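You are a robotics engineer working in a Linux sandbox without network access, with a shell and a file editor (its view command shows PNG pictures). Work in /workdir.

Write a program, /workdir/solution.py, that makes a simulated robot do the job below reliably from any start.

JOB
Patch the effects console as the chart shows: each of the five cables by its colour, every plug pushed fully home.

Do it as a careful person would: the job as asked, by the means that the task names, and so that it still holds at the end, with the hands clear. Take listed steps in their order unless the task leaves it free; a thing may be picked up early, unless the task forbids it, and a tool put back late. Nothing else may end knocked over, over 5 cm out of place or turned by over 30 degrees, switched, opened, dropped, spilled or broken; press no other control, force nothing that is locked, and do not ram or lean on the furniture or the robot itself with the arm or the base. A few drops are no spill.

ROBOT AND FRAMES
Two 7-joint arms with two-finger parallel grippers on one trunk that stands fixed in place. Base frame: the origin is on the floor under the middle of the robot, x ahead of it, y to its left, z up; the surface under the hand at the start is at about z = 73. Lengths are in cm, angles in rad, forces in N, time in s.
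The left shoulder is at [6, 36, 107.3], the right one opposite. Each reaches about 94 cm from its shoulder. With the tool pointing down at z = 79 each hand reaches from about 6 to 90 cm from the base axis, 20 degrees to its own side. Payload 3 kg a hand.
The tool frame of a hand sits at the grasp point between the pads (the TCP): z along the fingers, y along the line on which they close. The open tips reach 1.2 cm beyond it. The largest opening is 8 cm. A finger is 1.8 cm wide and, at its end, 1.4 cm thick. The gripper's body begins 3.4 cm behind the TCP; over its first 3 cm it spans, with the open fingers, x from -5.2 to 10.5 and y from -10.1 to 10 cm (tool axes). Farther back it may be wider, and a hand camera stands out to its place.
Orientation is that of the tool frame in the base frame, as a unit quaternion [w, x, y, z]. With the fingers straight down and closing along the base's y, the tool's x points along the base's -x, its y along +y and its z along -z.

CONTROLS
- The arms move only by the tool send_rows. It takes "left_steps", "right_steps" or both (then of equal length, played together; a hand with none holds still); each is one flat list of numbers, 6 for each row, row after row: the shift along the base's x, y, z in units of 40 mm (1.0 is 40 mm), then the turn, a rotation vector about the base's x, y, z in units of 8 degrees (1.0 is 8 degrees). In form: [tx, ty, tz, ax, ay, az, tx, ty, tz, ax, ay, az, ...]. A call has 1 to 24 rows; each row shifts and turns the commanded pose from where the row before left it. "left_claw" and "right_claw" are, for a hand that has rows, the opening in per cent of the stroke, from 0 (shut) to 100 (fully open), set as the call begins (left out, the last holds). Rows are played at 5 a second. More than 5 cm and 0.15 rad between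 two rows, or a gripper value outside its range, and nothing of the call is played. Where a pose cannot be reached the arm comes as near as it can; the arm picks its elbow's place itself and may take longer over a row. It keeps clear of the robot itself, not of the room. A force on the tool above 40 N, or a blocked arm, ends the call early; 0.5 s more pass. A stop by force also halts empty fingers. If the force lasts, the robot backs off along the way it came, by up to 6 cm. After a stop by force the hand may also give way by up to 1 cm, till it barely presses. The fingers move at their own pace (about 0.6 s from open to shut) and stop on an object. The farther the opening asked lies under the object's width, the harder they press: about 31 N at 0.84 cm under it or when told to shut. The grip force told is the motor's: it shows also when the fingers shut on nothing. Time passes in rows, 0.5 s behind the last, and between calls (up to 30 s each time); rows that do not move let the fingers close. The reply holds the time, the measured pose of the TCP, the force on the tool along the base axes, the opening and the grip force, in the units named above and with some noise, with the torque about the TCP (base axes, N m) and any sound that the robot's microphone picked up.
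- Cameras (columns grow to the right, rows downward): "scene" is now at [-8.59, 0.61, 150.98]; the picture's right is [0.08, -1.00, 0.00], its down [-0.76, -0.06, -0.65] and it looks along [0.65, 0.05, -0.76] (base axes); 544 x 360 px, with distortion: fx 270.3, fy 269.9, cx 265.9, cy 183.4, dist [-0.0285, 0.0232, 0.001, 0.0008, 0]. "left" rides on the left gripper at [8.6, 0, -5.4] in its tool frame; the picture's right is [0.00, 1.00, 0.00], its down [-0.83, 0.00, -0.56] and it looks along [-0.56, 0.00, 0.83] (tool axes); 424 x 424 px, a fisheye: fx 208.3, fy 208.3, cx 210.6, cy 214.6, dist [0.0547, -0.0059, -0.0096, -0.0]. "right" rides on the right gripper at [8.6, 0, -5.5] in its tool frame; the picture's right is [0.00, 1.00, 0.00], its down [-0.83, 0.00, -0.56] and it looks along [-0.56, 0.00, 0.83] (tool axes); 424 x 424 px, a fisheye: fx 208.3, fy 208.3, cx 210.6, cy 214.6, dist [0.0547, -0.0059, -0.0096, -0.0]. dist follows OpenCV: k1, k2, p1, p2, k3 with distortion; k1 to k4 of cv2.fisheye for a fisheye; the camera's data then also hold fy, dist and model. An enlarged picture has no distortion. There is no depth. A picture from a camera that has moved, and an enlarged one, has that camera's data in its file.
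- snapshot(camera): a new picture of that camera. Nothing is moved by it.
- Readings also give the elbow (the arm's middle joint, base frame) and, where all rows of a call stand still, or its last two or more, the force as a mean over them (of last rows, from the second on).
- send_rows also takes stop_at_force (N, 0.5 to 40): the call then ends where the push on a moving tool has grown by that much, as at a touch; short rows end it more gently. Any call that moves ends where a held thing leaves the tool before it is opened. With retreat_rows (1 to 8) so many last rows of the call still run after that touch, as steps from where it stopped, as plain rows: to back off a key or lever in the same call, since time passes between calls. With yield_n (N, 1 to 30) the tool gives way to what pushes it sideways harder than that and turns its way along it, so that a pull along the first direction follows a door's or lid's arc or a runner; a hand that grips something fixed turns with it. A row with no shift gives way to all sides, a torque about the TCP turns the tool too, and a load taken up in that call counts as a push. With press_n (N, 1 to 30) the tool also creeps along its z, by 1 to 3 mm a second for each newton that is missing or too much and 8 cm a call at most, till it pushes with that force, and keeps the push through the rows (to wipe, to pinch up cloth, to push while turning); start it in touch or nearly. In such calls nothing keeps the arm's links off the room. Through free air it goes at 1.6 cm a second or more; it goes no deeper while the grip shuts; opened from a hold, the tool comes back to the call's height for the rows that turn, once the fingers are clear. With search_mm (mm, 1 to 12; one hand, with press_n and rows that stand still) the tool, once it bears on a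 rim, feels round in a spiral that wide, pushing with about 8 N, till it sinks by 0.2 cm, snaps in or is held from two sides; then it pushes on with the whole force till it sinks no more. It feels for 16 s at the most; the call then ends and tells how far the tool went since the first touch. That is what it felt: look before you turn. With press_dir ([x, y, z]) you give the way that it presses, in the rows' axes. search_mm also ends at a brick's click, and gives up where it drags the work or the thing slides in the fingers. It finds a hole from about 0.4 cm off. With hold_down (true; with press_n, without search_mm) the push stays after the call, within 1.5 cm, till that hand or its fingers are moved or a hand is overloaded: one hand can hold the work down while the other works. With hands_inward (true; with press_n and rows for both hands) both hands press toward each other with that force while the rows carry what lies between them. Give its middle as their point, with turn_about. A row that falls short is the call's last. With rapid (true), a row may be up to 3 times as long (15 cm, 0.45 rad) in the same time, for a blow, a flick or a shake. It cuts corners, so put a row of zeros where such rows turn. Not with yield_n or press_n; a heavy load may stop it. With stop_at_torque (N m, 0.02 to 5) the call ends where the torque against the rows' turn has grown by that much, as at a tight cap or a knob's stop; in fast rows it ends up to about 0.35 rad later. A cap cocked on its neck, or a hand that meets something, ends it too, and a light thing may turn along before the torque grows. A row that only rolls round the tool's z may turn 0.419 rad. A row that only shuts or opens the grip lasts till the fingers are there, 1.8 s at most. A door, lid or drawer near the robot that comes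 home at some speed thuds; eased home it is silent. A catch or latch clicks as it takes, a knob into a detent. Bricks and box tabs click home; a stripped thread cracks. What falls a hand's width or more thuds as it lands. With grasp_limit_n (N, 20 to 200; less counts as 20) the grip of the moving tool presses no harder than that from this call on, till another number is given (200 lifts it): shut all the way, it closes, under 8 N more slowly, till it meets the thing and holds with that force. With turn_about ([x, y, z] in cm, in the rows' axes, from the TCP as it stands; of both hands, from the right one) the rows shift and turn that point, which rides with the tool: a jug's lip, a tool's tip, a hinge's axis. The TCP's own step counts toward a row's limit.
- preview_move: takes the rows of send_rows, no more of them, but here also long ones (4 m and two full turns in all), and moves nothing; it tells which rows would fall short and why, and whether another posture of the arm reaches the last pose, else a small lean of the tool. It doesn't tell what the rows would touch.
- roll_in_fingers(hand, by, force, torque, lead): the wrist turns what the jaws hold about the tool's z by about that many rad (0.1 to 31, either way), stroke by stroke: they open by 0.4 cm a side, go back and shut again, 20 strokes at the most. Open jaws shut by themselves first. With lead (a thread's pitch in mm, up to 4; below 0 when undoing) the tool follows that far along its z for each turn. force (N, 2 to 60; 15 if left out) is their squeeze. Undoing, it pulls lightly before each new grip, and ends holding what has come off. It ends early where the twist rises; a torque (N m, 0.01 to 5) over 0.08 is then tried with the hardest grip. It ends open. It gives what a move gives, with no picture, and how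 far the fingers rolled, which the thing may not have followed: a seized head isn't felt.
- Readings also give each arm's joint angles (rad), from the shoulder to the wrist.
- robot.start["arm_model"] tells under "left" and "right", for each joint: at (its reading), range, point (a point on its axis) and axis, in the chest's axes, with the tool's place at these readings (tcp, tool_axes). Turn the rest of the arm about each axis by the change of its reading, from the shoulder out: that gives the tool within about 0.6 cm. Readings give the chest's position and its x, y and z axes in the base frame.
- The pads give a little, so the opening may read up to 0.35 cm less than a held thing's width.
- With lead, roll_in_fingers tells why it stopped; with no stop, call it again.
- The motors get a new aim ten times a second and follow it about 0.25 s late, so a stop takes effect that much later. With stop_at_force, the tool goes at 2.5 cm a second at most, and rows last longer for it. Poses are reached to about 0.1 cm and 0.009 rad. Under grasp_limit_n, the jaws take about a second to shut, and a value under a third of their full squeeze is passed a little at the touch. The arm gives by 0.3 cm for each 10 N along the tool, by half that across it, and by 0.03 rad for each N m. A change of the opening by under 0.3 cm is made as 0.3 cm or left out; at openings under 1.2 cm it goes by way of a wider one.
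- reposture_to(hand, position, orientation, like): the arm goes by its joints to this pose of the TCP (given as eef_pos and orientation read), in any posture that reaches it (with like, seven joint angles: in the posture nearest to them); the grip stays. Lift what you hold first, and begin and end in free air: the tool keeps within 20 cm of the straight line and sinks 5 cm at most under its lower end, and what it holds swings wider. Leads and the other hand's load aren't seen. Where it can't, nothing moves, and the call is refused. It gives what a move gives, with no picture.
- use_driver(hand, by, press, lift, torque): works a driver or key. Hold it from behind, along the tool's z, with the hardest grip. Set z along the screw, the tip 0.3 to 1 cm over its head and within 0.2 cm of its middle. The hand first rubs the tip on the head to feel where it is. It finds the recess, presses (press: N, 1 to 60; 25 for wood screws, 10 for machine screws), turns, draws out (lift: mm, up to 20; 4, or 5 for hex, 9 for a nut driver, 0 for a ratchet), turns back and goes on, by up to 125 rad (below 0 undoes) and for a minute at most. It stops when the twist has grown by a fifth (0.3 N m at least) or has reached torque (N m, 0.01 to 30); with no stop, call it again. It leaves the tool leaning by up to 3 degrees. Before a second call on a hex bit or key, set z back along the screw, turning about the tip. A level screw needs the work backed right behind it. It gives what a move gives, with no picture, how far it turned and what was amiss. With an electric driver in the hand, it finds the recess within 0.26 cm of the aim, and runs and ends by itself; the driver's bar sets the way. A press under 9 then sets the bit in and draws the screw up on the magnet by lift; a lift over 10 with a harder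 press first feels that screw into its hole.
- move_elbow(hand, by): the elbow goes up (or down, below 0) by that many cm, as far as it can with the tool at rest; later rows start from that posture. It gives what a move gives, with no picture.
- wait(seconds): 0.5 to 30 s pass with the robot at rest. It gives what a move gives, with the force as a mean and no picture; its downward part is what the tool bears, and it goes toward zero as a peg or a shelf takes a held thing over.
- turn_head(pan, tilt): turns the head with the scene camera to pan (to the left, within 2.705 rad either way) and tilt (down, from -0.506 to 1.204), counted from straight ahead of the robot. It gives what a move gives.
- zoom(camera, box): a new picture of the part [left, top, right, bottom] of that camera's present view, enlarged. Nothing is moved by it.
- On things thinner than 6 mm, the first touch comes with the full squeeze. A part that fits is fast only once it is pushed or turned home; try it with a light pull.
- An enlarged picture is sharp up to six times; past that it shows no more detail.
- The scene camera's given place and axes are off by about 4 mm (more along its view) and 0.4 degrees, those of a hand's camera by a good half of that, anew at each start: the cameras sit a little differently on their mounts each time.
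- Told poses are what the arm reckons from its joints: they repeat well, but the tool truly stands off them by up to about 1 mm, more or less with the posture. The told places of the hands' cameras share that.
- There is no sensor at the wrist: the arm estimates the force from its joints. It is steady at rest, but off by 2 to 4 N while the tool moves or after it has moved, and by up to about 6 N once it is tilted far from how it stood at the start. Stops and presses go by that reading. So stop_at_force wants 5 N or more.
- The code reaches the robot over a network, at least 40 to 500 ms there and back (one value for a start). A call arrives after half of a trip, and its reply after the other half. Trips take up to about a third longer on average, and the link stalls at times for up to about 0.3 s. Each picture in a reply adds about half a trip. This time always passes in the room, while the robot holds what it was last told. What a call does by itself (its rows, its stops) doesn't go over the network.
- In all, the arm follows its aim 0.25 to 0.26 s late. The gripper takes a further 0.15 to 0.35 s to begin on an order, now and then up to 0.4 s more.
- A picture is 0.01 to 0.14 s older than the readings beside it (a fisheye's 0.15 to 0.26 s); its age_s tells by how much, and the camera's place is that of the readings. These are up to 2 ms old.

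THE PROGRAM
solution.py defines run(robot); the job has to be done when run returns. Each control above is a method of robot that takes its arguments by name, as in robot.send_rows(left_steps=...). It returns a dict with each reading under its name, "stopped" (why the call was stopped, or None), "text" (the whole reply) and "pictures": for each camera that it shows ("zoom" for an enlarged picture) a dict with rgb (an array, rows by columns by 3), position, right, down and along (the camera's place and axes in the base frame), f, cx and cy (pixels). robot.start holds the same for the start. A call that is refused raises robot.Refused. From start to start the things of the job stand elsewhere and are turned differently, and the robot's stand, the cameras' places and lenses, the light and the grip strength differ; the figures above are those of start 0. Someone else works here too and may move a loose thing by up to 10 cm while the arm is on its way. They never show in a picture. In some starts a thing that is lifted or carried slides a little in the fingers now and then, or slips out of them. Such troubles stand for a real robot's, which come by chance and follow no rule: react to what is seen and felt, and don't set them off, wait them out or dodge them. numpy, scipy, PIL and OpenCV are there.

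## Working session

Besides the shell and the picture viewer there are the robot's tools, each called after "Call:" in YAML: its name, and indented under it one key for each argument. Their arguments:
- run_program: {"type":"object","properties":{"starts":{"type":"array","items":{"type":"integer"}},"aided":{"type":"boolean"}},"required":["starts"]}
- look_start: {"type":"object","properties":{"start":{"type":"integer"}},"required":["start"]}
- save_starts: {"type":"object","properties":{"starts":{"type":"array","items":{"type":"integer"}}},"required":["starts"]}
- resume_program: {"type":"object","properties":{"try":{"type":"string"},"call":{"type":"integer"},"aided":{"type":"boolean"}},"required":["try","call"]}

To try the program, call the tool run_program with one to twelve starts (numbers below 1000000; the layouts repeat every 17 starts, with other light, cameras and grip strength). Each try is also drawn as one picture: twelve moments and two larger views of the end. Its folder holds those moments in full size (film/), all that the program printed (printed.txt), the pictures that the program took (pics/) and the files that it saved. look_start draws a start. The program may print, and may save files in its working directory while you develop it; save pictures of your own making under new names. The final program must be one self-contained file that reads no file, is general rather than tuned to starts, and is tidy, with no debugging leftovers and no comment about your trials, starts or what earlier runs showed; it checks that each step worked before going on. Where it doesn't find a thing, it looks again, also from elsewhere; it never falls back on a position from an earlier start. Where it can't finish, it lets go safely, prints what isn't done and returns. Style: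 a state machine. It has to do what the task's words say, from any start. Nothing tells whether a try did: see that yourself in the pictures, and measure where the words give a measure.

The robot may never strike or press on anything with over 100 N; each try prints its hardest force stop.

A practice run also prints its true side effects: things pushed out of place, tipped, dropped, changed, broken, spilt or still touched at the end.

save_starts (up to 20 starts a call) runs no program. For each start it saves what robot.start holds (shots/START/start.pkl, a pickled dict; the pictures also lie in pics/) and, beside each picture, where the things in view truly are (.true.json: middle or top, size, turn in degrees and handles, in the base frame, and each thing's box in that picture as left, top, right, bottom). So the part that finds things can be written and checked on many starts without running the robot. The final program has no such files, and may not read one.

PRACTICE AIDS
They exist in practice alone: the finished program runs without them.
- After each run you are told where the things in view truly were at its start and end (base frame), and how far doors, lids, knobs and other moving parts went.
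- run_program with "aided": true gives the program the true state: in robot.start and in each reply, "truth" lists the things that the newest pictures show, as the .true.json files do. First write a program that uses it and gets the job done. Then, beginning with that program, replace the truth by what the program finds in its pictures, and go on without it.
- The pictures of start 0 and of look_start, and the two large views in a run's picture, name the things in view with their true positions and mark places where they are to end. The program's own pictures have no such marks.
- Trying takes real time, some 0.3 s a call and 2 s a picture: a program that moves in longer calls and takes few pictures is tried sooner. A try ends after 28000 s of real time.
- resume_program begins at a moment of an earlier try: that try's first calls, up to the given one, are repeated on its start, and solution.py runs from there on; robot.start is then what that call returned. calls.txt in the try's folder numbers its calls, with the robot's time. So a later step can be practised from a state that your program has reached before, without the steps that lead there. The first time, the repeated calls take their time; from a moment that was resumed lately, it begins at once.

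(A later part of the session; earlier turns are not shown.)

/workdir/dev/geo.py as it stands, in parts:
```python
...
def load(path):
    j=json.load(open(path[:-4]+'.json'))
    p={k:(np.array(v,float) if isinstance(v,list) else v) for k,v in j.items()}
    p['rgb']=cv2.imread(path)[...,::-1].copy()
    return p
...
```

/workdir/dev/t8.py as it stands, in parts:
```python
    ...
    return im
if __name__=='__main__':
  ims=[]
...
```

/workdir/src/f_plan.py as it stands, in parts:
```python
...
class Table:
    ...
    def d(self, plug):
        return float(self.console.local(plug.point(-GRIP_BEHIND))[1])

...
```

View /workdir/runs/009_start7/film.png

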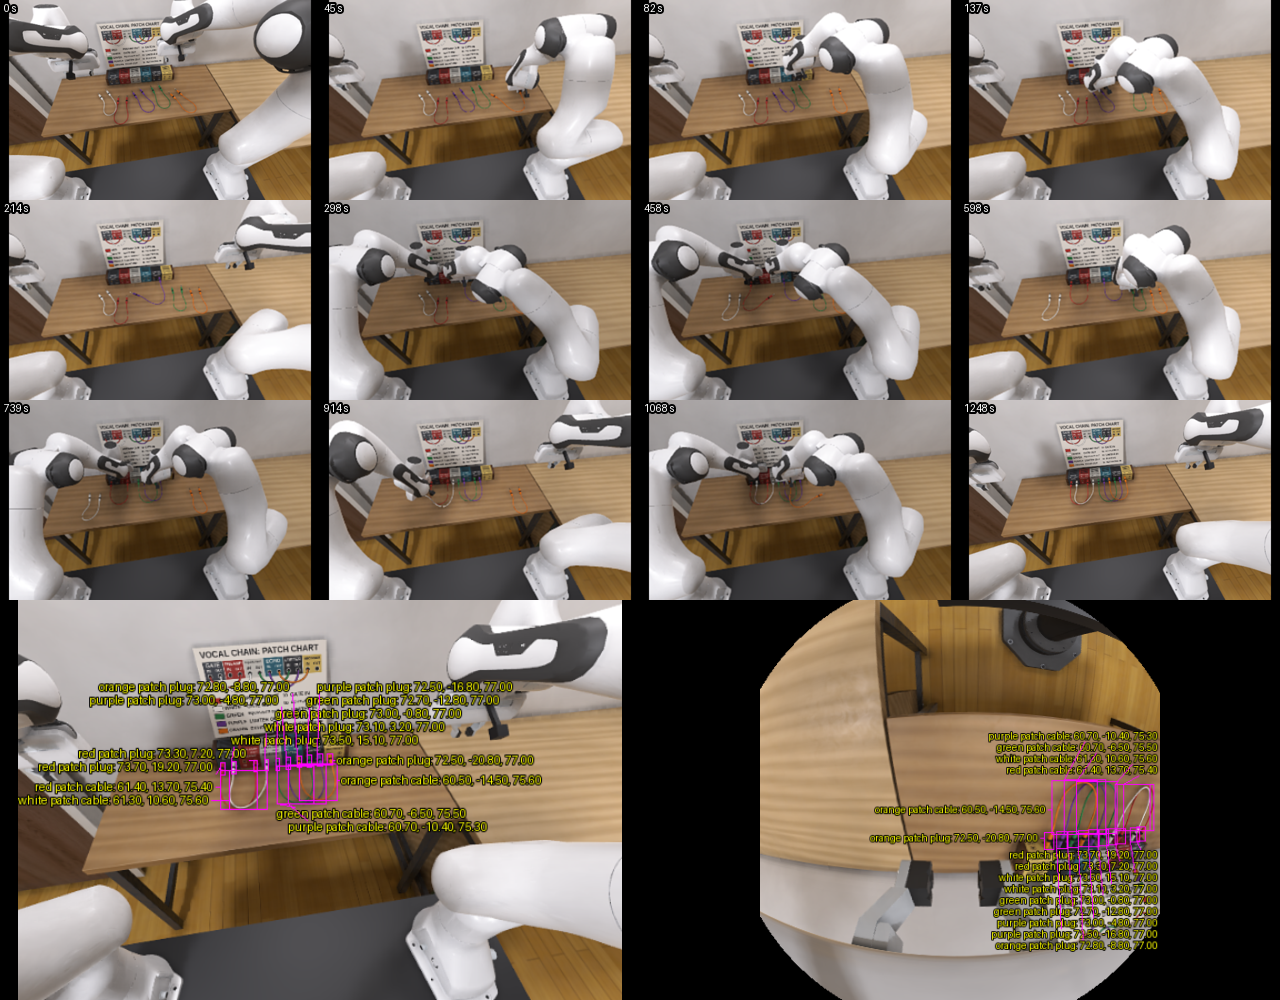

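```bash
cd /workdir && cat > dev/notes.py <<'EOF'
import sys,re
# usage: notes.py run [from_call [to_call]] [-t]   (compact view)
a=[x for x in sys.argv[1:] if not x.startswith('-')]
lo=int(a[1]) if len(a)>1 else 0; hi=int(a[2]) if len(a)>2 else 10**9
tr='-t' in sys.argv
for l in open(f'/workdir/runs/{a[0]}/notes.txt'):
    l=l.rstrip()
    m=re.match(r'(\d+)-(\d+) ',l) or re.match(r'\s+\w+ (\d+)()',l)
    n=int(m.group(1)) if m else lo
    if not lo<=n<=hi: continue
    if not tr:
        if ' choose -> HOVER' in l or 'release -> SURVEY' in l or 'lay_down -> SURVEY' in l: continue
        t=re.findall(r'\[[-\d.,]+\|[-\d,]+\]',l)
        if t: l=l[:l.index(t[0])]+' '.join(t[-2:])
    l=l.replace('stopped in row','row').replace('the force on the tool passed its limit','LIMIT').replace('(the readings are from after the','')
    print(l.strip())
EOF
grep -h -A1 "stop .*limit" runs/009_start*/notes.txt | cut -c1-200 | sed 's/the force on the tool passed its limit//;s/(the readings are from after the//' | grep -v '^--' ; python dev/notes.py 009_start2 200
```

```text
      stop 489 stopped in row 3 (left hand):  at 40 N   [-2.1, -0.7, -0.6] [0.0, -0.1, -1.8]
487-489 t771 brace -> ENTER helper [-14.97, -2.85] [-2.1, -0.7, -0.6]
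      stop 592 stopped in row 2 (right hand):  at 40 N  [-1.5, -2.1, -0.8] [-1.2, 1.2, -1.7]
590-593 t926 release -> SURVEY 
      stop 268 stopped in row 4 (right hand):  at 40 N  [-0.7, -0.5, 1.6] [0.4, -1.1, -0.3]
266-268 t489 brace -> ENTER helper [15.1, -2.65] [0.4, -1.1, -0.3]
      stop 540 stopped in row 16 (right hand):  at 40 N (the readings are from after th [-0.8, 1.5, -1.2] [-1.0, -1.4, 0.3]
540-541 t962 brace -> ENTER helper [46.86, 31.28] [-1.0, -0.7, -1.1]
      stop 926 stopped in row 16 (right hand):  at 40 N (the readings are from after th [-0.6, 2.5, -0.7] [-1.2, -1.2, -0.6]
926-927 t1632 brace -> ENTER helper [46.85, 31.34] [-0.7, 0.7, -0.9]
      stop 84 stopped in row 3 (left hand):  at 40 N   [0.8, -0.2, 2.3] [-0.2, -0.3, -1.1]
82-84 t146 brace -> ENTER helper [-11.07, -2.8] [0.8, -0.2, 2.3]
      stop 399 stopped in row 2 (left hand):  at 40 N   [-0.6, 0.4, 1.7] [-0.6, -0.5, -1.2]
397-400 t665 release -> SURVEY 
      stop 547 stopped in row 2 (right hand):  at 40 N  [1.0, 0.8, 0.9] [1.2, 1.1, -1.8]
545-548 t895 release -> SURVEY 
      stop 133 stopped in row 2 (left hand):  at 40 N   [0.4, -0.5, 0.5] [-1.0, -1.1, 0.9]
131-134 t225 release -> SURVEY 
      stop 152 stopped in row 2 (left hand):  at 40 N   [-1.5, 0.4, -0.4] [-1.6, -1.6, 0.8]
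150-152 t257 brace -> ENTER helper [-23.05, -3.01] [-1.5, 0.4, -0.4]
      stop 424 stopped in row 2 (left hand):  at 40 N   [-0.8, 0.2, -0.2] [-0.8, -0.7, 2.6]
422-424 t705 brace -> ENTER helper [-23.51, -3.02] [-0.8, 0.2, -0.2]
      stop 367 stopped in row 2 (right hand):  at 40 N  [-0.3, -0.4, -1.0] [0.1, -1.9, -0.5]
365-367 t568 brace -> ENTER helper [14.95, -2.91] [0.1, -1.9, -0.5]
      stop 501 stopped in row 2 (left hand):  at 40 N   [0.1, -1.4, 0.1] [1.5, 0.3, 0.5]
498-502 t764 release -> SURVEY 
      stop 586 stopped in row 2 (right hand):  at 40 N  [0.7, -1.2, -1.1] [0.2, -2.4, 0.3]
583-587 t884 release -> SURVEY 
200-203 t318 survey -> CHOOSE con [66.23, -11.55] 1.5 seats 6:0.04 9:0.01 | r(-19,11,5,0.84) r(-13,10,5,0.83) o(35,12,-3,0.86) o(42,11,-8,0.86) g(22,12,-2,0.83) g(29,11,-7,0.83) w(-31,7,4,0.86) w(-25,7,5,0.86)
204-205 t323 hover -> GRASP white u-31 -> [-36.5, 12.0] left at [-30.89, 7.26] head 5 tilt 6 open 2.9 behind 1.3
206-209 t331 grasp -> LAY_DOWN width 1.25
214-217 t342 survey -> CHOOSE con [66.24, -11.55] 1.5 seats 6:0.04 9:0.01 | r(-19,11,5,0.84) r(-13,10,5,0.82) o(35,12,-3,0.85) o(42,11,-8,0.86) g(22,12,-2,0.83) g(29,11,-7,0.83) w(-37,11,18,0.87) w(-25,7,-4,0.85)
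218-219 t347 hover -> GRASP white u-25 -> [-30.0, 12.0] left at [-25.44, 7.02] head -3 tilt 6 open 2.9 behind 1.3
stop 223 row 5 (left hand): the held thing left the tool; the commanded pose is now the measured one [1.5, -0.2, -2.0] [0.6, -1.3, -0.7]
220-223 t355 grasp -> EXC width 0.0
224-225 t358 recover -> SURVEY
226-229 t362 survey -> CHOOSE con [66.24, -11.55] 1.5 seats 6:0.04 9:0.01 | r(-19,11,5,0.84) r(-13,10,5,0.83) o(35,12,-3,0.85) o(42,11,-8,0.86) g(22,12,-2,0.83) g(29,11,-7,0.83) w(-37,11,21,0.86) w(-26,7,2,0.85)
230-231 t367 hover -> GRASP white u-26 -> [-30.0, 12.0] left at [-25.5, 8.23] head 2 tilt 6 open 2.9 behind 2.5
stop 235 row 4 (left hand): the held thing left the tool; the commanded pose is now the measured one [0.5, -1.3, 0.5] [0.4, -0.6, -1.5]
232-235 t374 grasp -> EXC width 0.0
236-237 t377 recover -> SURVEY
238-241 t381 survey -> CHOOSE con [66.24, -11.55] 1.5 seats 6:0.04 9:0.01 | r(-19,11,5,0.84) r(-13,10,5,0.82) o(35,12,-3,0.85) o(42,11,-8,0.86) g(22,12,-2,0.83) g(29,11,-7,0.83) w(-37,11,23,0.88) w(-25,7,2,0.85)
242-243 t386 hover -> GRASP white u-25 -> [-30.0, 12.0] left at [-25.52, 6.24] head 3 tilt 6 open 2.9 behind 0.5
244-247 t394 grasp -> LAY_DOWN width 1.25
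252-255 t406 survey -> CHOOSE con [66.24, -11.54] 1.5 seats 6:0.04 9:0.01 | r(-19,11,5,0.84) r(-13,10,5,0.82) o(35,12,-3,0.85) o(42,11,-8,0.86) g(22,12,-2,0.83) g(29,11,-7,0.84) w(-37,11,8,0.88) w(-30,12,1,0.87)
256-257 t411 hover -> GRASP red u-13 -> 3 left at [-13.34, 10.06] head 6 tilt 6 open 2.9 behind 1.3
258-261 t419 grasp -> CARRY width 1.25
held 265 red [-0.16, -0.04, 0.05] pitch -0.4 yaw 0.0 | hex [0.18, 0.25, 0.21]
262-266 t424 carry -> BRACE target [-0.13, -0.1, -0.05, 0.17] (np.int64(7), 7)
267-269 t433 brace -> ENTER helper [15.05, -2.82] [0.9, -1.8, 26.9]
held 271 red [-0.31, -0.05, 0.15] pitch 0.0 yaw 0.0 | hex [-0.09, 0.1, 0.55]
270-284 t454 enter -> ENTER  [-1.74,-0.01,-0.04|18,-3,4] [-2.91,-0.08,0.03|1,-0,-1]
held 286 red [-0.27, -0.04, 0.22] pitch 3.0 yaw 0.0 | hex [-0.08, 0.19, 0.5]
285-294 t467 enter -> ENTER  [-2.54,0.03,-0.16|14,-2,4] [-2.97,-0.12,-0.12|0,-1,-0]
held 296 red [-0.34, -0.01, 0.06] pitch 0.0 yaw 0.5 | hex [-0.1, 0.07, 0.56]
295-310 t488 enter -> PUSH  [-1.17,-0.13,0.10|9,-1,-1] [-1.09,-0.10,0.10|8,0,-1]
heard 322 snap
311-323 t505 push -> RELEASE helper [15.05, -2.82] [1.0, -1.9, 26.8] [-0.01,-0.13,0.12|15,-0,-1] [-0.01,-0.13,0.11|10,-0,-2]
328-331 t519 survey -> CHOOSE con [66.24, -11.56] 1.5 seats 3:-0.08 6:0.04 9:0.01 | r(-19,10,24,0.86) o(35,12,-3,0.85) o(42,11,-8,0.86) g(22,12,-2,0.83) g(29,11,-7,0.83) w(-37,11,9,0.88) w(-30,12,1,0.87)
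332-333 t525 hover -> GRASP red u-19 -> 0 left at [-19.32, 10.33] head 24 tilt 6 open 2.9 behind 1.3
334-337 t533 grasp -> CARRY width 1.25
held 341 red [-0.22, -0.06, -0.08] pitch -0.4 yaw 0.5 | hex [0.08, -0.06, 0.2]
338-342 t539 carry -> BRACE target [-0.25, -0.11, 0.03, 0.61] (np.int64(4), 4)
343-345 t547 brace -> ENTER helper [3.04, -2.81] [5.8, -2.3, 24.3]
held 347 red [-0.35, -0.04, 0.0] pitch 0.0 yaw 0.0 | hex [0.02, 0.07, 0.52]
346-362 t570 enter -> PUSH  [-1.14,0.07,0.01|13,0,2] [-0.94,0.07,0.03|9,1,3]
heard 376 snap
363-377 t590 push -> RELEASE helper [3.04, -2.8] [6.1, -2.2, 23.9] [0.22,0.08,0.06|19,-1,1] [0.23,0.07,0.06|9,3,-3]
383-386 t604 survey -> CHOOSE con [66.24, -11.57] 1.5 seats 0:-0.02 3:-0.05 6:0.04 9:0.01 | o(35,12,-3,0.86) o(42,11,-8,0.85) g(22,12,-2,0.82) g(29,11,-7,0.83) w(-37,11,9,0.88) w(-30,12,1,0.87)
387-388 t608 hover -> GRASP green u22 -> 5 right at [22.13, 11.95] head -2 tilt 6 open 2.9 behind 1.3
389-392 t617 grasp -> CARRY width 1.25
held 396 green [-0.06, -0.09, 0.02] pitch 20.5 yaw -0.5 | hex [-0.21, -0.29, 0.14]
393-396 t622 carry -> LAY_DOWN target [0.11, 0.05, -0.15, -0.12] (np.int64(8), 8)
stop 398 row 4 (right hand): the force on the tool changed by as much as was asked; the commanded pose now l [-0.7, 0.6, -1.4] [1.1, 0.7, 0.6]
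401-404 t635 survey -> CHOOSE con [66.25, -11.57] 1.5 seats 0:-0.02 3:-0.05 6:0.04 9:0.01 | o(35,12,-3,0.86) o(42,11,-8,0.86) g(20,15,27,0.83) g(23,15,-5,0.80) w(-37,11,9,0.89) w(-30,12,1,0.87)
405-406 t639 hover -> GRASP green u20 -> 5 right at [19.32, 14.46] head 53 tilt 6 open 3.8 behind 0.5
407-410 t647 grasp -> CARRY width 1.25
held 414 green [0.24, -0.09, -0.19] pitch 1.1 yaw 0.0 | hex [-0.14, -0.08, 0.12]
411-415 t655 carry -> BRACE target [0.09, 0.04, -0.15, -0.12] (np.int64(9), 9)
416-418 t664 brace -> ENTER helper [-23.5, -2.81] [5.5, -0.5, 23.7]
held 420 green [0.09, -0.11, -0.19] pitch 0.0 yaw 0.0 | hex [-0.09, 0.05, 0.7]
419-432 t682 enter -> PUSH  [-1.14,-0.08,0.01|5,-1,-1] [-0.90,-0.10,0.01|5,-1,1]
heard 445 snap
433-446 t701 push -> RELEASE helper [-23.51, -2.8] [5.4, 2.1, 24.0] [0.10,-0.07,-0.02|16,-1,-1] [0.10,-0.07,-0.03|10,-1,-2]
452-455 t716 survey -> CHOOSE con [66.24, -11.59] 1.5 seats 0:-0.02 3:-0.05 5:0.04 6:0.04 9:0.01 | o(35,12,-2,0.85) o(42,11,-7,0.85) g(10,18,-112,0.79) w(-37,11,9,0.88) w(-30,12,1,0.86)
456-457 t722 hover -> GRASP green u10 -> 8 right at [9.6, 19.0] head -97 tilt 6 open 3.3 behind 1.3
458-461 t730 grasp -> CARRY width 1.25
held 465 None | hex [-0.47, 0.49, 0.07]
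462-465 t736 carry -> LAY_DOWN target [0.07, 0.05, -0.16, -0.11] (np.int64(7), 7)
stop 467 row 8 (right hand): the force on the tool changed by as much as was asked; the commanded pose now l [0.9, -0.4, -0.2] [0.9, -1.2, 2.3]
heard 470 thud
470-473 t748 survey -> CHOOSE con [66.25, -11.6] 1.5 seats 0:-0.02 3:-0.05 5:0.07 6:0.01 9:0.01 | o(35,12,-2,0.86) o(42,11,-7,0.85) g(7,12,-76,0.77) w(-37,11,9,0.88) w(-30,12,1,0.86)
474-475 t755 hover -> GRASP green u7 -> 8 right at [6.95, 13.12] head -53 tilt 12 open 3.3 behind 1.3
476-479 t764 grasp -> CARRY width 1.25
held 483 None | hex [0.01, -0.22, 0.08]
480-483 t769 carry -> LAY_DOWN target [0.07, 0.06, -0.19, -0.13] (np.int64(7), 7)
heard 488 thud
488-491 t781 survey -> CHOOSE con [66.25, -11.58] 1.5 seats 0:-0.02 3:-0.05 5:0.07 6:0.01 9:0.01 | o(35,12,-2,0.86) o(42,11,-7,0.85) g(5,11,109,0.71) w(-37,11,9,0.89) w(-30,12,1,0.86)
492-491 t781 choose -> GIVE_UP
492-491 t781 give_up -> DONE
```

View /workdir/runs/009_start2/film.png

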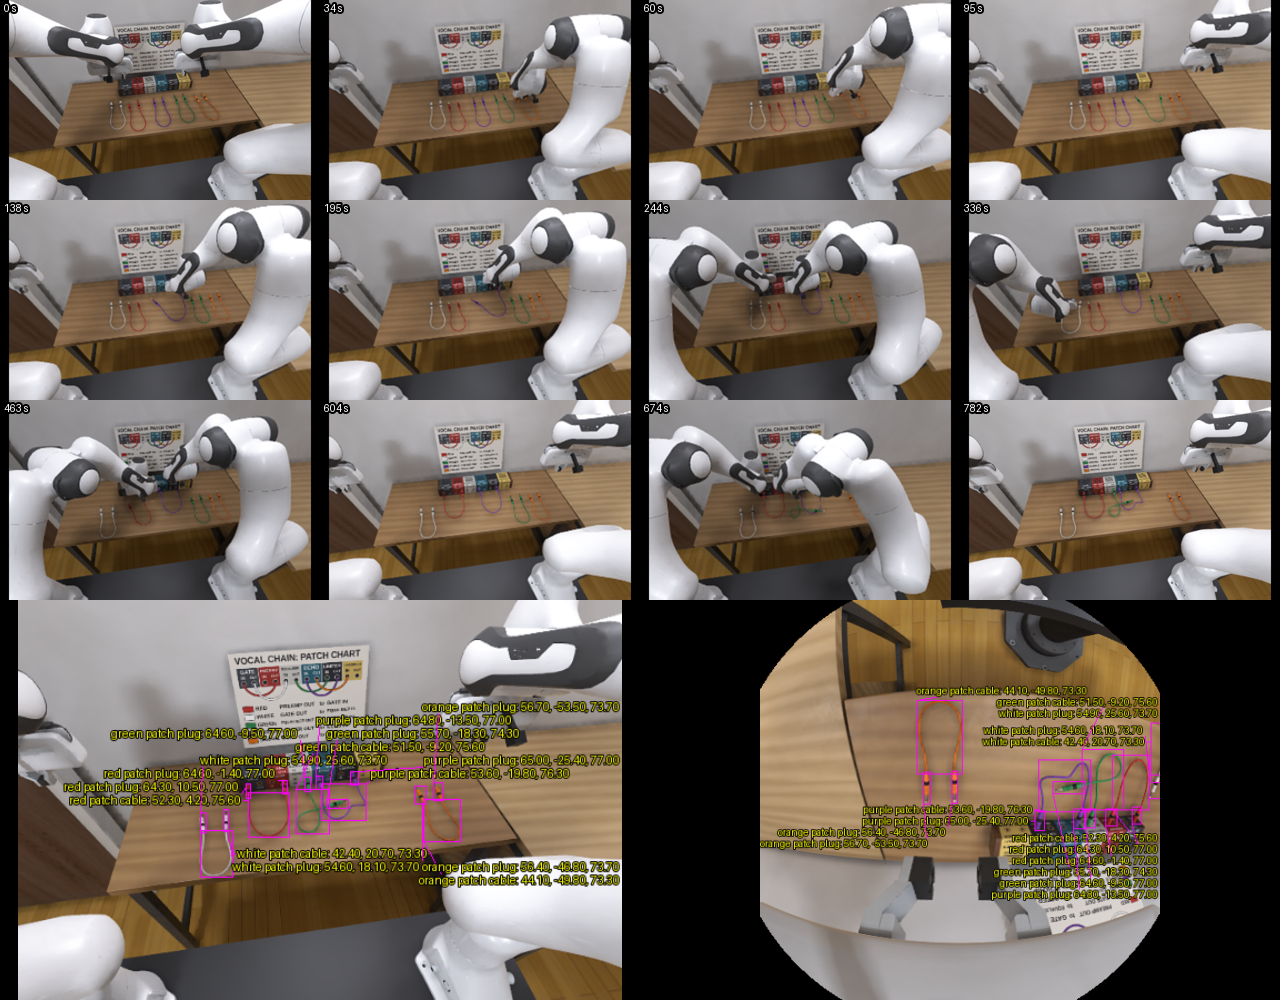

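```bash
cd /workdir && cat dev/mont.py; ls runs/009_start2/pics | grep png | tr '\n' ' ' | cut -c1200-; cd runs/009_start2/pics; python /workdir/dev/mont.py /tmp/m.png 4 0.62 386_zoom.png 396_zoom.png 404_zoom.png 406_right.png 455_zoom.png 457_right.png 465_zoom.png 473_zoom.png 475_right.png 483_zoom.png 491_zoom.png 414_zoom.png
```

```text
import sys, numpy as np, cv2
# usage: mont.py out cols scale files...
out,cols,sc=sys.argv[1],int(sys.argv[2]),float(sys.argv[3])
ims=[]
for f in sys.argv[4:]:
    i=cv2.imread(f); i=cv2.resize(i,None,fx=sc,fy=sc,interpolation=cv2.INTER_CUBIC if sc>1 else cv2.INTER_AREA)
    cv2.putText(i,f.split('/')[-1][:-4],(3,14),0,0.5,(0,255,255),1); ims.append(i)
H=max(i.shape[0] for i in ims); W=max(i.shape[1] for i in ims)
rows=-(-len(ims)//cols)
o=np.zeros((rows*H,cols*W,3),np.uint8)
for k,i in enumerate(ims): o[k//cols*H:k//cols*H+i.shape[0],k%cols*W:k%cols*W+i.shape[1]]=i
cv2.imwrite(out,o)
g 522_zoom.png 524_zoom.png 525_zoom.png 527_right.png 534_right.png 535_zoom.png 541_zoom.png 542_zoom.png 543_zoom.png [ WARN:0@0.013] global loadsave.cpp:275 findDecoder imread_('396_zoom.png'): can't open/read file: check file path/integrity
Traceback (most recent call last):
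  File "/workdir/dev/mont.py", line 6, in <module>
    i=cv2.imread(f); i=cv2.resize(i,None,fx=sc,fy=sc,interpolation=cv2.INTER_CUBIC if sc>1 else cv2.INTER_AREA)
                       ~~~~~~~~~~^^^^^^^^^^^^^^^^^^^^^^^^^^^^^^^^^^^^^^^^^^^^^^^^^^^^^^^^^^^^^^^^^^^^^^^^^^^^^^
cv2.error: OpenCV(4.12.0) /io/opencv/modules/imgproc/src/resize.cpp:4208: error: (-215:Assertion failed) !ssize.empty() in function 'resize'
```

View /tmp/m.png

```text
The path /tmp/m.png does not exist. Please provide a valid path.
```

```bash
cd /workdir && ls runs/009_start2/pics | grep png | head -30 | tr '\n' ' '; sed -n '1,12p;222,226p' runs/009_start2/calls.txt | cut -c1-150; python - <<'EOF'
import pickle
L=pickle.load(open('runs/009_start2/log.pkl','rb'))
P=[e for e in L if 'pic' in e]
print(len(P),[(e['n'],e['kind']) for e in P[:30]])
import glob; print(len(glob.glob('runs/009_start2/pics/*.png')))
EOF
```

```text
000_left.png 000_right.png 000_scene.png 004_scene.png 005_zoom.png 006_zoom.png 009_left.png 013_right.png 015_zoom.png 016_zoom.png 017_zoom.png 020_right.png 033_zoom.png 034_zoom.png 035_zoom.png 037_right.png 050_zoom.png 051_zoom.png 053_zoom.png 055_right.png 068_zoom.png 069_zoom.png 071_zoom.png 073_right.png 086_zoom.png 087_zoom.png 088_zoom.png 091_right.png 099_right.png 100_zoom.png 1 3.4 s send_rows
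2 6.2 s send_rows
3 6.5 s snapshot
4 7.3 s zoom
5 8.1 s zoom
6 12.8 s send_rows
7 13.1 s snapshot
8 17.8 s send_rows
9 21.1 s send_rows
10 21.4 s snapshot
11 24.7 s send_rows
12 25.0 s zoom
222 353.6 s send_rows
223 355.2 s send_rows
224 356.5 s send_rows
225 358.0 s send_rows
226 361.8 s send_rows
97 [(3, 'scene'), (4, 'zoom'), (5, 'zoom'), (7, 'left'), (10, 'right'), (12, 'zoom'), (13, 'zoom'), (14, 'zoom'), (16, 'right'), (26, 'zoom'), (27, 'zoom'), (28, 'zoom'), (30, 'right'), (40, 'zoom'), (41, 'zoom'), (42, 'zoom'), (44, 'right'), (54, 'zoom'), (55, 'zoom'), (56, 'zoom'), (58, 'right'), (68, 'zoom'), (69, 'zoom'), (70, 'zoom'), (72, 'right'), (79, 'right'), (80, 'zoom'), (86, 'zoom'), (120, 'zoom'), (121, 'zoom')]
100
```

```bash
cd /workdir && cat > dev/runlog.py <<'EOF'
import pickle,glob,cv2,numpy as np,sys
def load(run,rgb=True):
    L=pickle.load(open(f'/workdir/runs/{run}/log.pkl','rb'))
    P=[e for e in L if 'pic' in e]
    F=[f for f in sorted(glob.glob(f'/workdir/runs/{run}/pics/*.png'),key=lambda f:int(f.split('/')[-1].split('_')[0])) if not f.split('/')[-1].startswith('000_')]
    assert len(F)>=len(P) or True
    for e,f in zip(P,F):
        e['file']=f
        if rgb: e['pic']['rgb']=cv2.imread(f)[...,::-1].copy()
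    return L
def pics(run,rgb=True): return {e['n']:e for e in load(run,rgb) if 'file' in e}
if __name__=='__main__':
    # runlog.py run cols cell n n n ...  -> /tmp/m.png
    P=pics(sys.argv[1],False); cols=int(sys.argv[2]); cell=int(sys.argv[3]); ims=[]
    for n in sys.argv[4:]:
        n=min(P,key=lambda k:abs(k-int(n))); i=cv2.imread(P[n]['file']); s=cell/max(i.shape[:2])
        i=cv2.resize(i,None,fx=s,fy=s,interpolation=cv2.INTER_AREA if s<1 else cv2.INTER_CUBIC)
        cv2.putText(i,f"{n} {P[n]['state']}",(3,14),0,0.5,(0,255,255),1); ims.append(i)
    rows=[ims[k:k+cols] for k in range(0,len(ims),cols)]; out=[]
    for r in rows:
        H=max(i.shape[0] for i in r); o=np.zeros((H,cols*cell,3),np.uint8)
        for k,i in enumerate(r): o[:i.shape[0],k*cell:k*cell+i.shape[1]]=i[:,:cell]
        out.append(o)
    cv2.imwrite('/tmp/m.png',np.vstack(out))
EOF
python dev/runlog.py 009_start2 4 340 386 396 404 406 414 455 457 465 473 475 483 491
```

```text
(no output)
```

View /tmp/m.png

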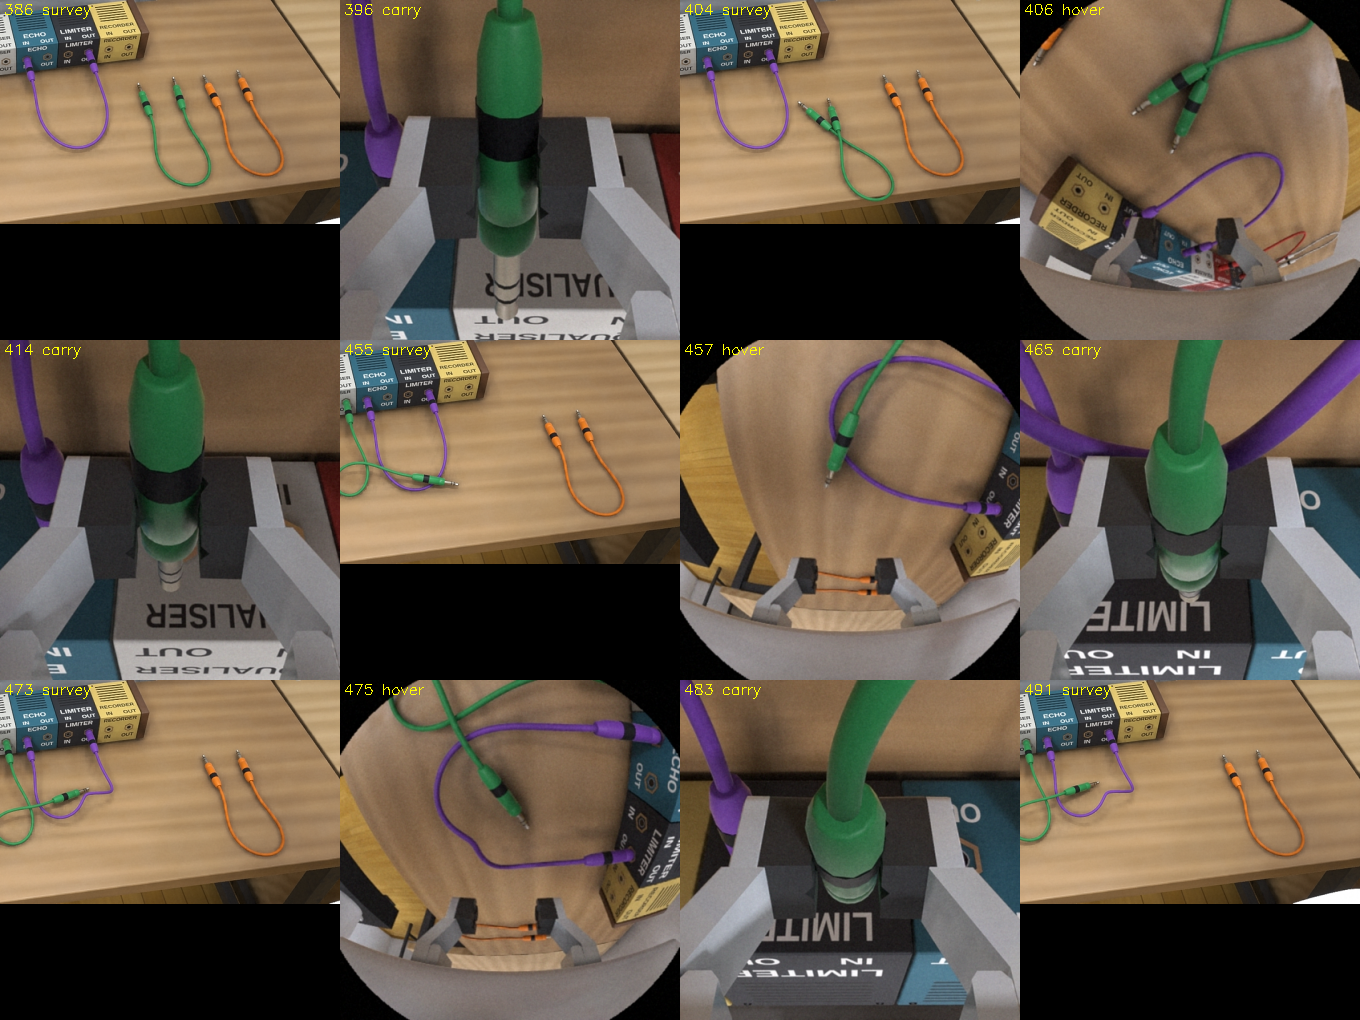

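```bash
cd /workdir && python dev/notes.py 009_start8 330 470 | cut -c1-260; echo; echo =====; python dev/notes.py 009_start11 500 640 | cut -c1-260
```

```text
heard 332 snap
339-342 t551 survey -> CHOOSE con [75.08, 1.46] -0.6 seats 0:0.04 3:0.04 6:0.07 9:0.01 | o(35,12,-2,0.85) o(42,12,-7,0.82) g(22,14,-1,0.82) g(29,12,-4,0.83) w(-38,12,-0,0.87) w(-31,12,-0,0.87)
343-344 t556 hover -> GRASP green u22 -> 5 right at [22.29, 13.86] head -1 tilt 6 open 2.9 behind 1.3
345-348 t564 grasp -> CARRY width 1.26
held 352 green [0.08, -0.27, -0.4] pitch -0.4 yaw 0.0 | hex [0.06, -0.19, 0.12]
349-353 t571 carry -> BRACE target [0.02, -0.03, -0.33, 0.44] (np.int64(10), 10)
354-356 t580 brace -> ENTER helper [-23.47, -2.88] [3.9, 1.4, 24.8]
357-359 t583 enter -> EXC
360-361 t588 recover -> LAY_DOWN
stop 363 row 6 (right hand): the force on the tool changed by as much as was asked; the commanded pose now l [0.3, 0.4, 0.4] [-0.3, -0.1, -0.1]
366-369 t601 survey -> CHOOSE con [75.08, 1.45] -0.6 seats 0:0.04 3:0.04 6:0.04 9:0.01 | o(35,12,-3,0.85) o(42,12,-7,0.82) g(23,9,-7,0.79) g(25,11,9,0.83) w(-38,12,-0,0.87) w(-31,12,-0,0.87)
370-371 t606 hover -> GRASP green u23 -> [16.0, 14.0] right at [21.61, 15.42] head -14 tilt 6 open 1.9 behind 7.2
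372-375 t615 grasp -> LAY_DOWN width 0.41
380-383 t626 survey -> CHOOSE con [75.08, 1.45] -0.6 seats 0:0.04 3:0.04 6:0.07 9:0.01 | o(35,12,-2,0.85) o(42,12,-7,0.82) g(18,14,9,0.83) g(25,11,4,0.82) w(-38,12,-0,0.87) w(-31,12,-0,0.87)
384-385 t631 hover -> GRASP green u18 -> 5 right at [17.92, 13.95] head 9 tilt 6 open 2.9 behind 1.3
386-389 t639 grasp -> CARRY width 1.26
held 393 green [-0.12, -0.27, -0.28] pitch -0.4 yaw 0.0 | hex [0.11, -0.13, 0.12]
390-394 t646 carry -> BRACE target [0.03, 0.01, -0.29, 0.35] (np.int64(11), 11)
395-397 t655 brace -> ENTER helper [-23.5, -2.95] [3.6, 0.0, 25.4]
398-400 t658 enter -> EXC
401-402 t663 recover -> LAY_DOWN
407-410 t676 survey -> CHOOSE con [75.07, 1.46] -0.6 seats 0:0.04 3:0.04 6:0.07 9:0.01 | o(35,12,-2,0.85) o(42,12,-7,0.83) g(19,9,-6,0.78) g(23,11,3,0.81) w(-38,12,-0,0.87) w(-31,12,-0,0.88)
411-412 t681 hover -> GRASP green u19 -> 5 right at [19.27, 10.21] head -5 tilt 6 open 2.3 behind 2.5
413-416 t690 grasp -> CARRY width 1.29
held 420 green [-0.13, -0.29, -0.28] pitch 2.4 yaw -1.0 | hex [0.19, 0.04, 0.11]
417-421 t697 carry -> BRACE target [0.03, -0.01, -0.28, 0.4] (np.int64(10), 10)
stop 424 row 2 (left hand): LIMIT at 40 N   [-0.8, 0.2, -0.2] [-0.8, -0.7, 2.6]
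422-424 t705 brace -> ENTER helper [-23.51, -3.02] [-0.8, 0.2, -0.2]
425-427 t708 enter -> EXC
428-429 t713 recover -> LAY_DOWN
stop 431 row 4 (right hand): the force on the tool changed by as much as was asked; the commanded pose now l [0.0, -0.3, 0.5] [0.3, -1.0, -0.2]
434-437 t726 survey -> CHOOSE con [75.08, 1.46] -0.6 seats 0:0.04 3:0.04 6:0.07 9:0.01 | o(35,12,-3,0.85) o(42,12,-7,0.82) g(19,14,-5,0.83) g(20,17,26,0.50) w(-38,12,-0,0.87) w(-31,12,-0,0.88)
438-439 t730 hover -> GRASP green u19 -> 5 right at [18.42, 15.33] head 21 tilt 6 open 3.8 behind 1.7
440-443 t739 grasp -> CARRY width 1.33
held 447 None | hex [0.15, -0.35, 0.07]
444-447 t744 carry -> LAY_DOWN target [0.04, -0.01, -0.29, 0.41] (np.int64(9), 9)
452-455 t757 survey -> CHOOSE con [75.08, 1.46] -0.6 seats 0:0.04 3:0.04 6:0.07 9:0.01 | o(35,12,-3,0.85) o(42,12,-7,0.82) g(9,15,-27,0.54) g(10,12,-21,0.84) w(-38,12,-0,0.87) w(-31,12,-0,0.88)
456-457 t762 hover -> SURVEY
458-461 t767 survey -> CHOOSE con [75.08, 1.46] -0.6 seats 0:0.04 3:0.04 6:0.07 9:0.01 | o(35,12,-2,0.85) o(42,12,-7,0.82) g(9,15,-27,0.54) g(10,12,-21,0.84) w(-38,12,-0,0.87) w(-31,12,-0,0.87)
462-463 t772 hover -> SURVEY
464-467 t776 survey -> CHOOSE con [75.09, 1.46] -0.6 seats 0:0.04 3:0.04 6:0.07 9:0.01 | o(35,12,-3,0.85) o(42,12,-7,0.82) g(9,15,-27,0.54) g(10,12,-21,0.84) w(-38,12,-0,0.87) w(-31,12,-0,0.87)
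468-469 t782 hover -> SURVEY
470-473 t786 survey -> CHOOSE con [75.08, 1.45] -0.6 seats 0:0.04 3:0.04 6:0.07 9:0.01 | o(35,12,-2,0.85) o(42,12,-7,0.82) g(9,15,-27,0.54) g(10,12,-21,0.84) w(-38,12,-0,0.87) w(-31,12,-0,0.87)

=====
held 501 white [-0.37, -0.03, 0.06] pitch 1.5 yaw -0.5 | hex [-0.17, 0.15, 0.56]
500-508 t895 enter -> ENTER  [-2.69,0.05,-0.34|13,-1,5] [-2.93,-0.08,-0.31|1,1,2]
held 510 white [-0.34, -0.01, 0.05] pitch 0.4 yaw 0.0 | hex [-0.19, 0.12, 0.61]
509-517 t908 enter -> ENTER  [-2.60,0.05,0.37|12,-1,2] [-2.94,-0.01,0.42|0,1,-1]
518-520 t916 enter -> LAY_DOWN
525-528 t930 survey -> CHOOSE con [71.39, 2.08] 2.4 seats 0:0.01 3:0.04 5:-0.05 6:0.01 8:0.04 9:0.01 | o(33,4,18,0.83) o(39,2,19,0.83) w(-33,12,5,0.86) w(-29,9,11,0.82)
529-530 t935 hover -> GRASP white u-29 -> 4 left at [-28.95, 9.3] head 11 tilt 6 open 2.9 behind 1.3
531-534 t945 grasp -> CARRY width 1.25
held 538 white [-0.29, -0.04, 0.03] pitch 0.0 yaw 0.0 | hex [-0.07, 0.04, 0.31]
535-539 t953 carry -> BRACE target [0.15, -0.09, -0.08, -0.57] (np.int64(7), 7)
stop 540 row 16 (right hand): LIMIT at 40 N (the readings are from after th [-0.8, 1.5, -1.2] [-1.0, -1.4, 0.3]
540-541 t962 brace -> ENTER helper [46.86, 31.28] [-1.0, -0.7, -1.1]
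held 543 white [-0.37, -0.04, 0.06] pitch 0.0 yaw 0.0 | hex [-0.18, 0.12, 0.61]
542-550 t976 enter -> ENTER  [-2.64,-0.01,-0.07|12,0,3] [-3.04,-0.02,-0.07|-1,1,-0]
held 552 white [-0.36, -0.04, 0.04] pitch 0.0 yaw 0.0 | hex [-0.16, 0.12, 0.57]
551-559 t989 enter -> ENTER  [-2.63,0.06,-0.24|12,-1,1] [-3.01,-0.04,-0.22|-1,0,-2]
held 561 white [-0.4, -0.06, 0.06] pitch 0.0 yaw 0.0 | hex [-0.17, 0.13, 0.57]
560-574 t1011 enter -> ENTER  [-1.87,-0.10,0.18|18,-5,4] [-3.05,-0.15,0.34|0,-1,1]
held 576 white [-0.41, -0.03, 0.02] pitch -1.5 yaw 0.0 | hex [-0.17, 0.1, 0.62]
575-583 t1025 enter -> ENTER  [-2.65,0.19,-0.03|13,-1,5] [-2.98,0.17,0.04|1,0,2]
held 585 white [-0.36, -0.04, 0.08] pitch 0.4 yaw 0.0 | hex [-0.16, 0.15, 0.56]
584-597 t1046 enter -> ENTER  [-1.72,-0.20,0.00|17,-3,5] [-2.92,-0.23,0.03|-1,2,-1]
held 599 white [-0.45, -0.04, 0.09] pitch 1.9 yaw 0.0 | hex [-0.17, 0.21, 0.45]
598-606 t1059 enter -> ENTER  [-2.72,0.15,-0.46|14,-1,3] [-2.97,0.06,-0.38|-1,-0,-0]
held 608 white [-0.33, -0.02, 0.02] pitch 0.0 yaw 0.0 | hex [-0.17, 0.12, 0.59]
607-621 t1082 enter -> ENTER  [-1.59,-0.20,0.25|19,-5,3] [-3.01,-0.18,0.30|-0,-0,-1]
622-622 t1083 enter -> LAY_DOWN
stop 624 row 4 (left hand): the force on the tool changed by as much as was asked; the commanded pose now li [-1.8, 1.9, 1.3] [-1.0, -1.4, -1.3]
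627-630 t1097 survey -> SEARCH con [71.39, 2.08] 2.4 seats 0:0.01 3:0.04 5:-0.05 6:0.01 8:0.04 9:0.01 | o(33,4,18,0.83) o(39,2,18,0.83) w(-29,15,5,0.88)
631-640 t1120 search -> CHOOSE con [71.39, 2.08] 2.4 seats 0:0.01 3:0.04 5:-0.05 6:0.01 8:0.04 9:0.01 | o(33,4,18,0.83) o(39,2,18,0.83) w(-29,15,5,0.88)
```

View /workdir/runs/009_start11/film.png

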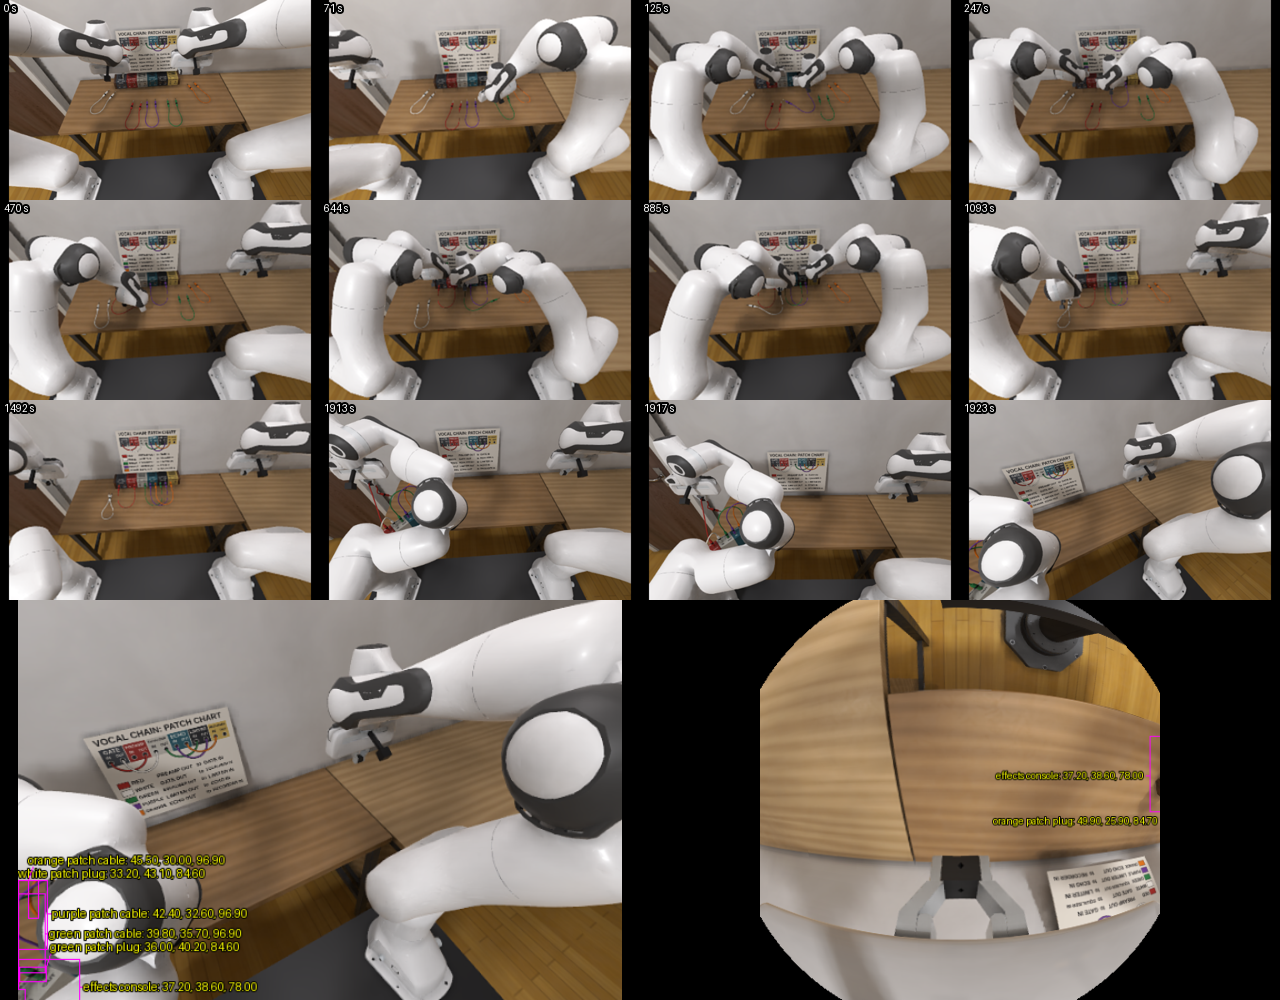

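```bash
cd /workdir && python dev/notes.py 009_start11 900 | cut -c1-230 | sed 's/con .*seats//' | grep -v "^held\|^heard" | tail -42; python - <<'EOF'
import sys; sys.path.insert(0,'dev')
import runlog
P=runlog.pics('009_start11',False); print([(n,e['state'][:3]) for n,e in P.items() if n>1000])
EOF
```

```text
901-902 t1580 hover -> GRASP white u-24 -> [-24.0, 14.0] left at [-22.7, 22.54] head 14 tilt 6 open 1.9 behind 8.2
903-906 t1589 grasp -> LAY_DOWN width 0.43
911-914 t1601 survey -> CHOOSE  0:0.01 3:0.04 5:-0.05 6:0.01 7:-0.05 8:0.04 9:0.01 10:0.01 | w(-23,15,-9,0.77) w(-17,15,-6,0.83)
915-916 t1607 hover -> GRASP white u-17 -> 4 left at [-17.44, 14.67] head -6 tilt 6 open 2.9 behind 1.3
917-920 t1616 grasp -> CARRY width 1.25
921-925 t1624 carry -> BRACE target [0.14, -0.07, -0.1, -0.61] (np.int64(8), 8)
stop 926 row 16 (right hand): LIMIT at 40 N (the readings are from after th [-0.6, 2.5, -0.7] [-1.2, -1.2, -0.6]
926-927 t1632 brace -> ENTER helper [46.85, 31.34] [-0.7, 0.7, -0.9]
928-942 t1655 enter -> ENTER  [-1.70,-0.09,0.03|18,-6,2] [-3.01,-0.21,0.11|-2,1,-1]
943-957 t1677 enter -> ENTER  [-1.65,-0.12,-0.12|19,-3,3] [-2.98,-0.25,-0.12|2,-0,-1]
958-973 t1702 enter -> PUSH  [-1.12,-0.14,0.17|7,-2,1] [-1.03,-0.14,0.19|12,-4,3]
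974-983 t1717 push -> RELEASE helper [46.88, 31.34] [-0.8, 0.4, -1.2] [-0.12,-0.15,0.20|16,-2,1] [-0.12,-0.17,0.20|7,2,-3]
987-990 t1726 survey -> CHOOSE  0:0.01 3:0.04 4:-0.02 5:-0.05 6:0.01 7:-0.05 8:0.04 9:0.01 10:0.01 | w(-22,14,57,0.72)
991-992 t1732 hover -> GRASP white u-22 -> 1 left at [-22.53, 13.1] head 42 tilt 6 open 3.3 behind 0.5
993-996 t1741 grasp -> CARRY width 1.25
997-1001 t1749 carry -> BRACE target [0.07, -0.33, -0.04, 0.19] (np.int64(4), 4)
1002-1004 t1759 brace -> ENTER helper [6.89, -2.86] [6.8, -1.7, 24.0]
1005-1016 t1777 enter -> ENTER  [-2.18,-0.17,0.03|11,-3,3] [-2.92,-0.19,-0.05|-3,2,-3]
1017-1026 t1792 enter -> ENTER  [-2.47,-0.18,-0.19|9,-3,0] [-3.13,-0.06,-0.17|0,0,-1]
1027-1038 t1810 enter -> ENTER  [-2.21,-0.19,0.11|11,-5,1] [-3.09,-0.13,0.13|-1,-1,-1]
1039-1049 t1826 enter -> ENTER  [-2.30,-0.08,0.02|11,-4,2] [-3.14,0.01,-0.04|1,-1,1]
1050-1059 t1841 enter -> ENTER  [-2.39,-0.26,0.06|10,-3,4] [-3.07,-0.23,0.02|-1,-0,0]
1060-1069 t1856 enter -> ENTER  [-2.45,-0.20,-0.35|13,-5,3] [-3.16,-0.10,-0.37|1,0,-0]
1070-1081 t1874 enter -> ENTER  [-2.22,-0.19,0.18|11,-4,-0] [-3.16,-0.04,0.28|-1,1,-1]
1082-1084 t1881 enter -> LAY_DOWN
1089-1094 t1893 survey -> SEARCH  0:0.01 3:0.04 4:-0.02 5:-0.05 6:0.01 7:-0.05 8:0.04 9:0.01 10:0.01 |
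1095-1099 t1907 search -> EXC  0:0.01 3:0.04 4:-0.02 5:-0.05 6:0.01 7:-0.05 8:0.04 9:0.01 10:0.01 |
1100-1099 t1907 recover -> SURVEY
1100-1103 t1912 survey -> FIND_CONSOLE  0:0.01 3:0.04 4:-0.02 5:-0.05 6:0.01 7:-0.05 8:0.04 9:0.01 10:0.01 |
1104-1111 t1922 find_console -> GIVE_UP
1112-1111 t1922 give_up -> DONE
[(1006, 'ent'), (1018, 'ent'), (1028, 'ent'), (1040, 'ent'), (1051, 'ent'), (1061, 'ent'), (1071, 'ent'), (1090, 'sur'), (1091, 'sur'), (1092, 'sur'), (1093, 'sur'), (1094, 'sur'), (1096, 'sea'), (1102, 'sur'), (1103, 'sur'), (1104, 'fin'), (1105, 'fin'), (1107, 'fin'), (1109, 'fin'), (1111, 'fin')]
```

```bash
cd /workdir && python dev/runlog.py 009_start11 4 340 989 992 1000 1006 1040 1071 1090 1091 1093 1096 1102 1105; sed -n '1082,1092p' runs/009_start11/calls.txt | tr '\n' ';'
```

```text
1082 1875.0 s send_rows;1083 1876.7 s send_rows;1084 1881.2 s send_rows;1085 1883.8 s send_rows;1086 1886.2 s send_rows;1087 1887.5 s send_rows;1088 1889.2 s send_rows;1089 1893.2 s send_rows;1090 1893.6 s zoom;1091 1894.3 s snapshot;1092 1895.2 s zoom;
```

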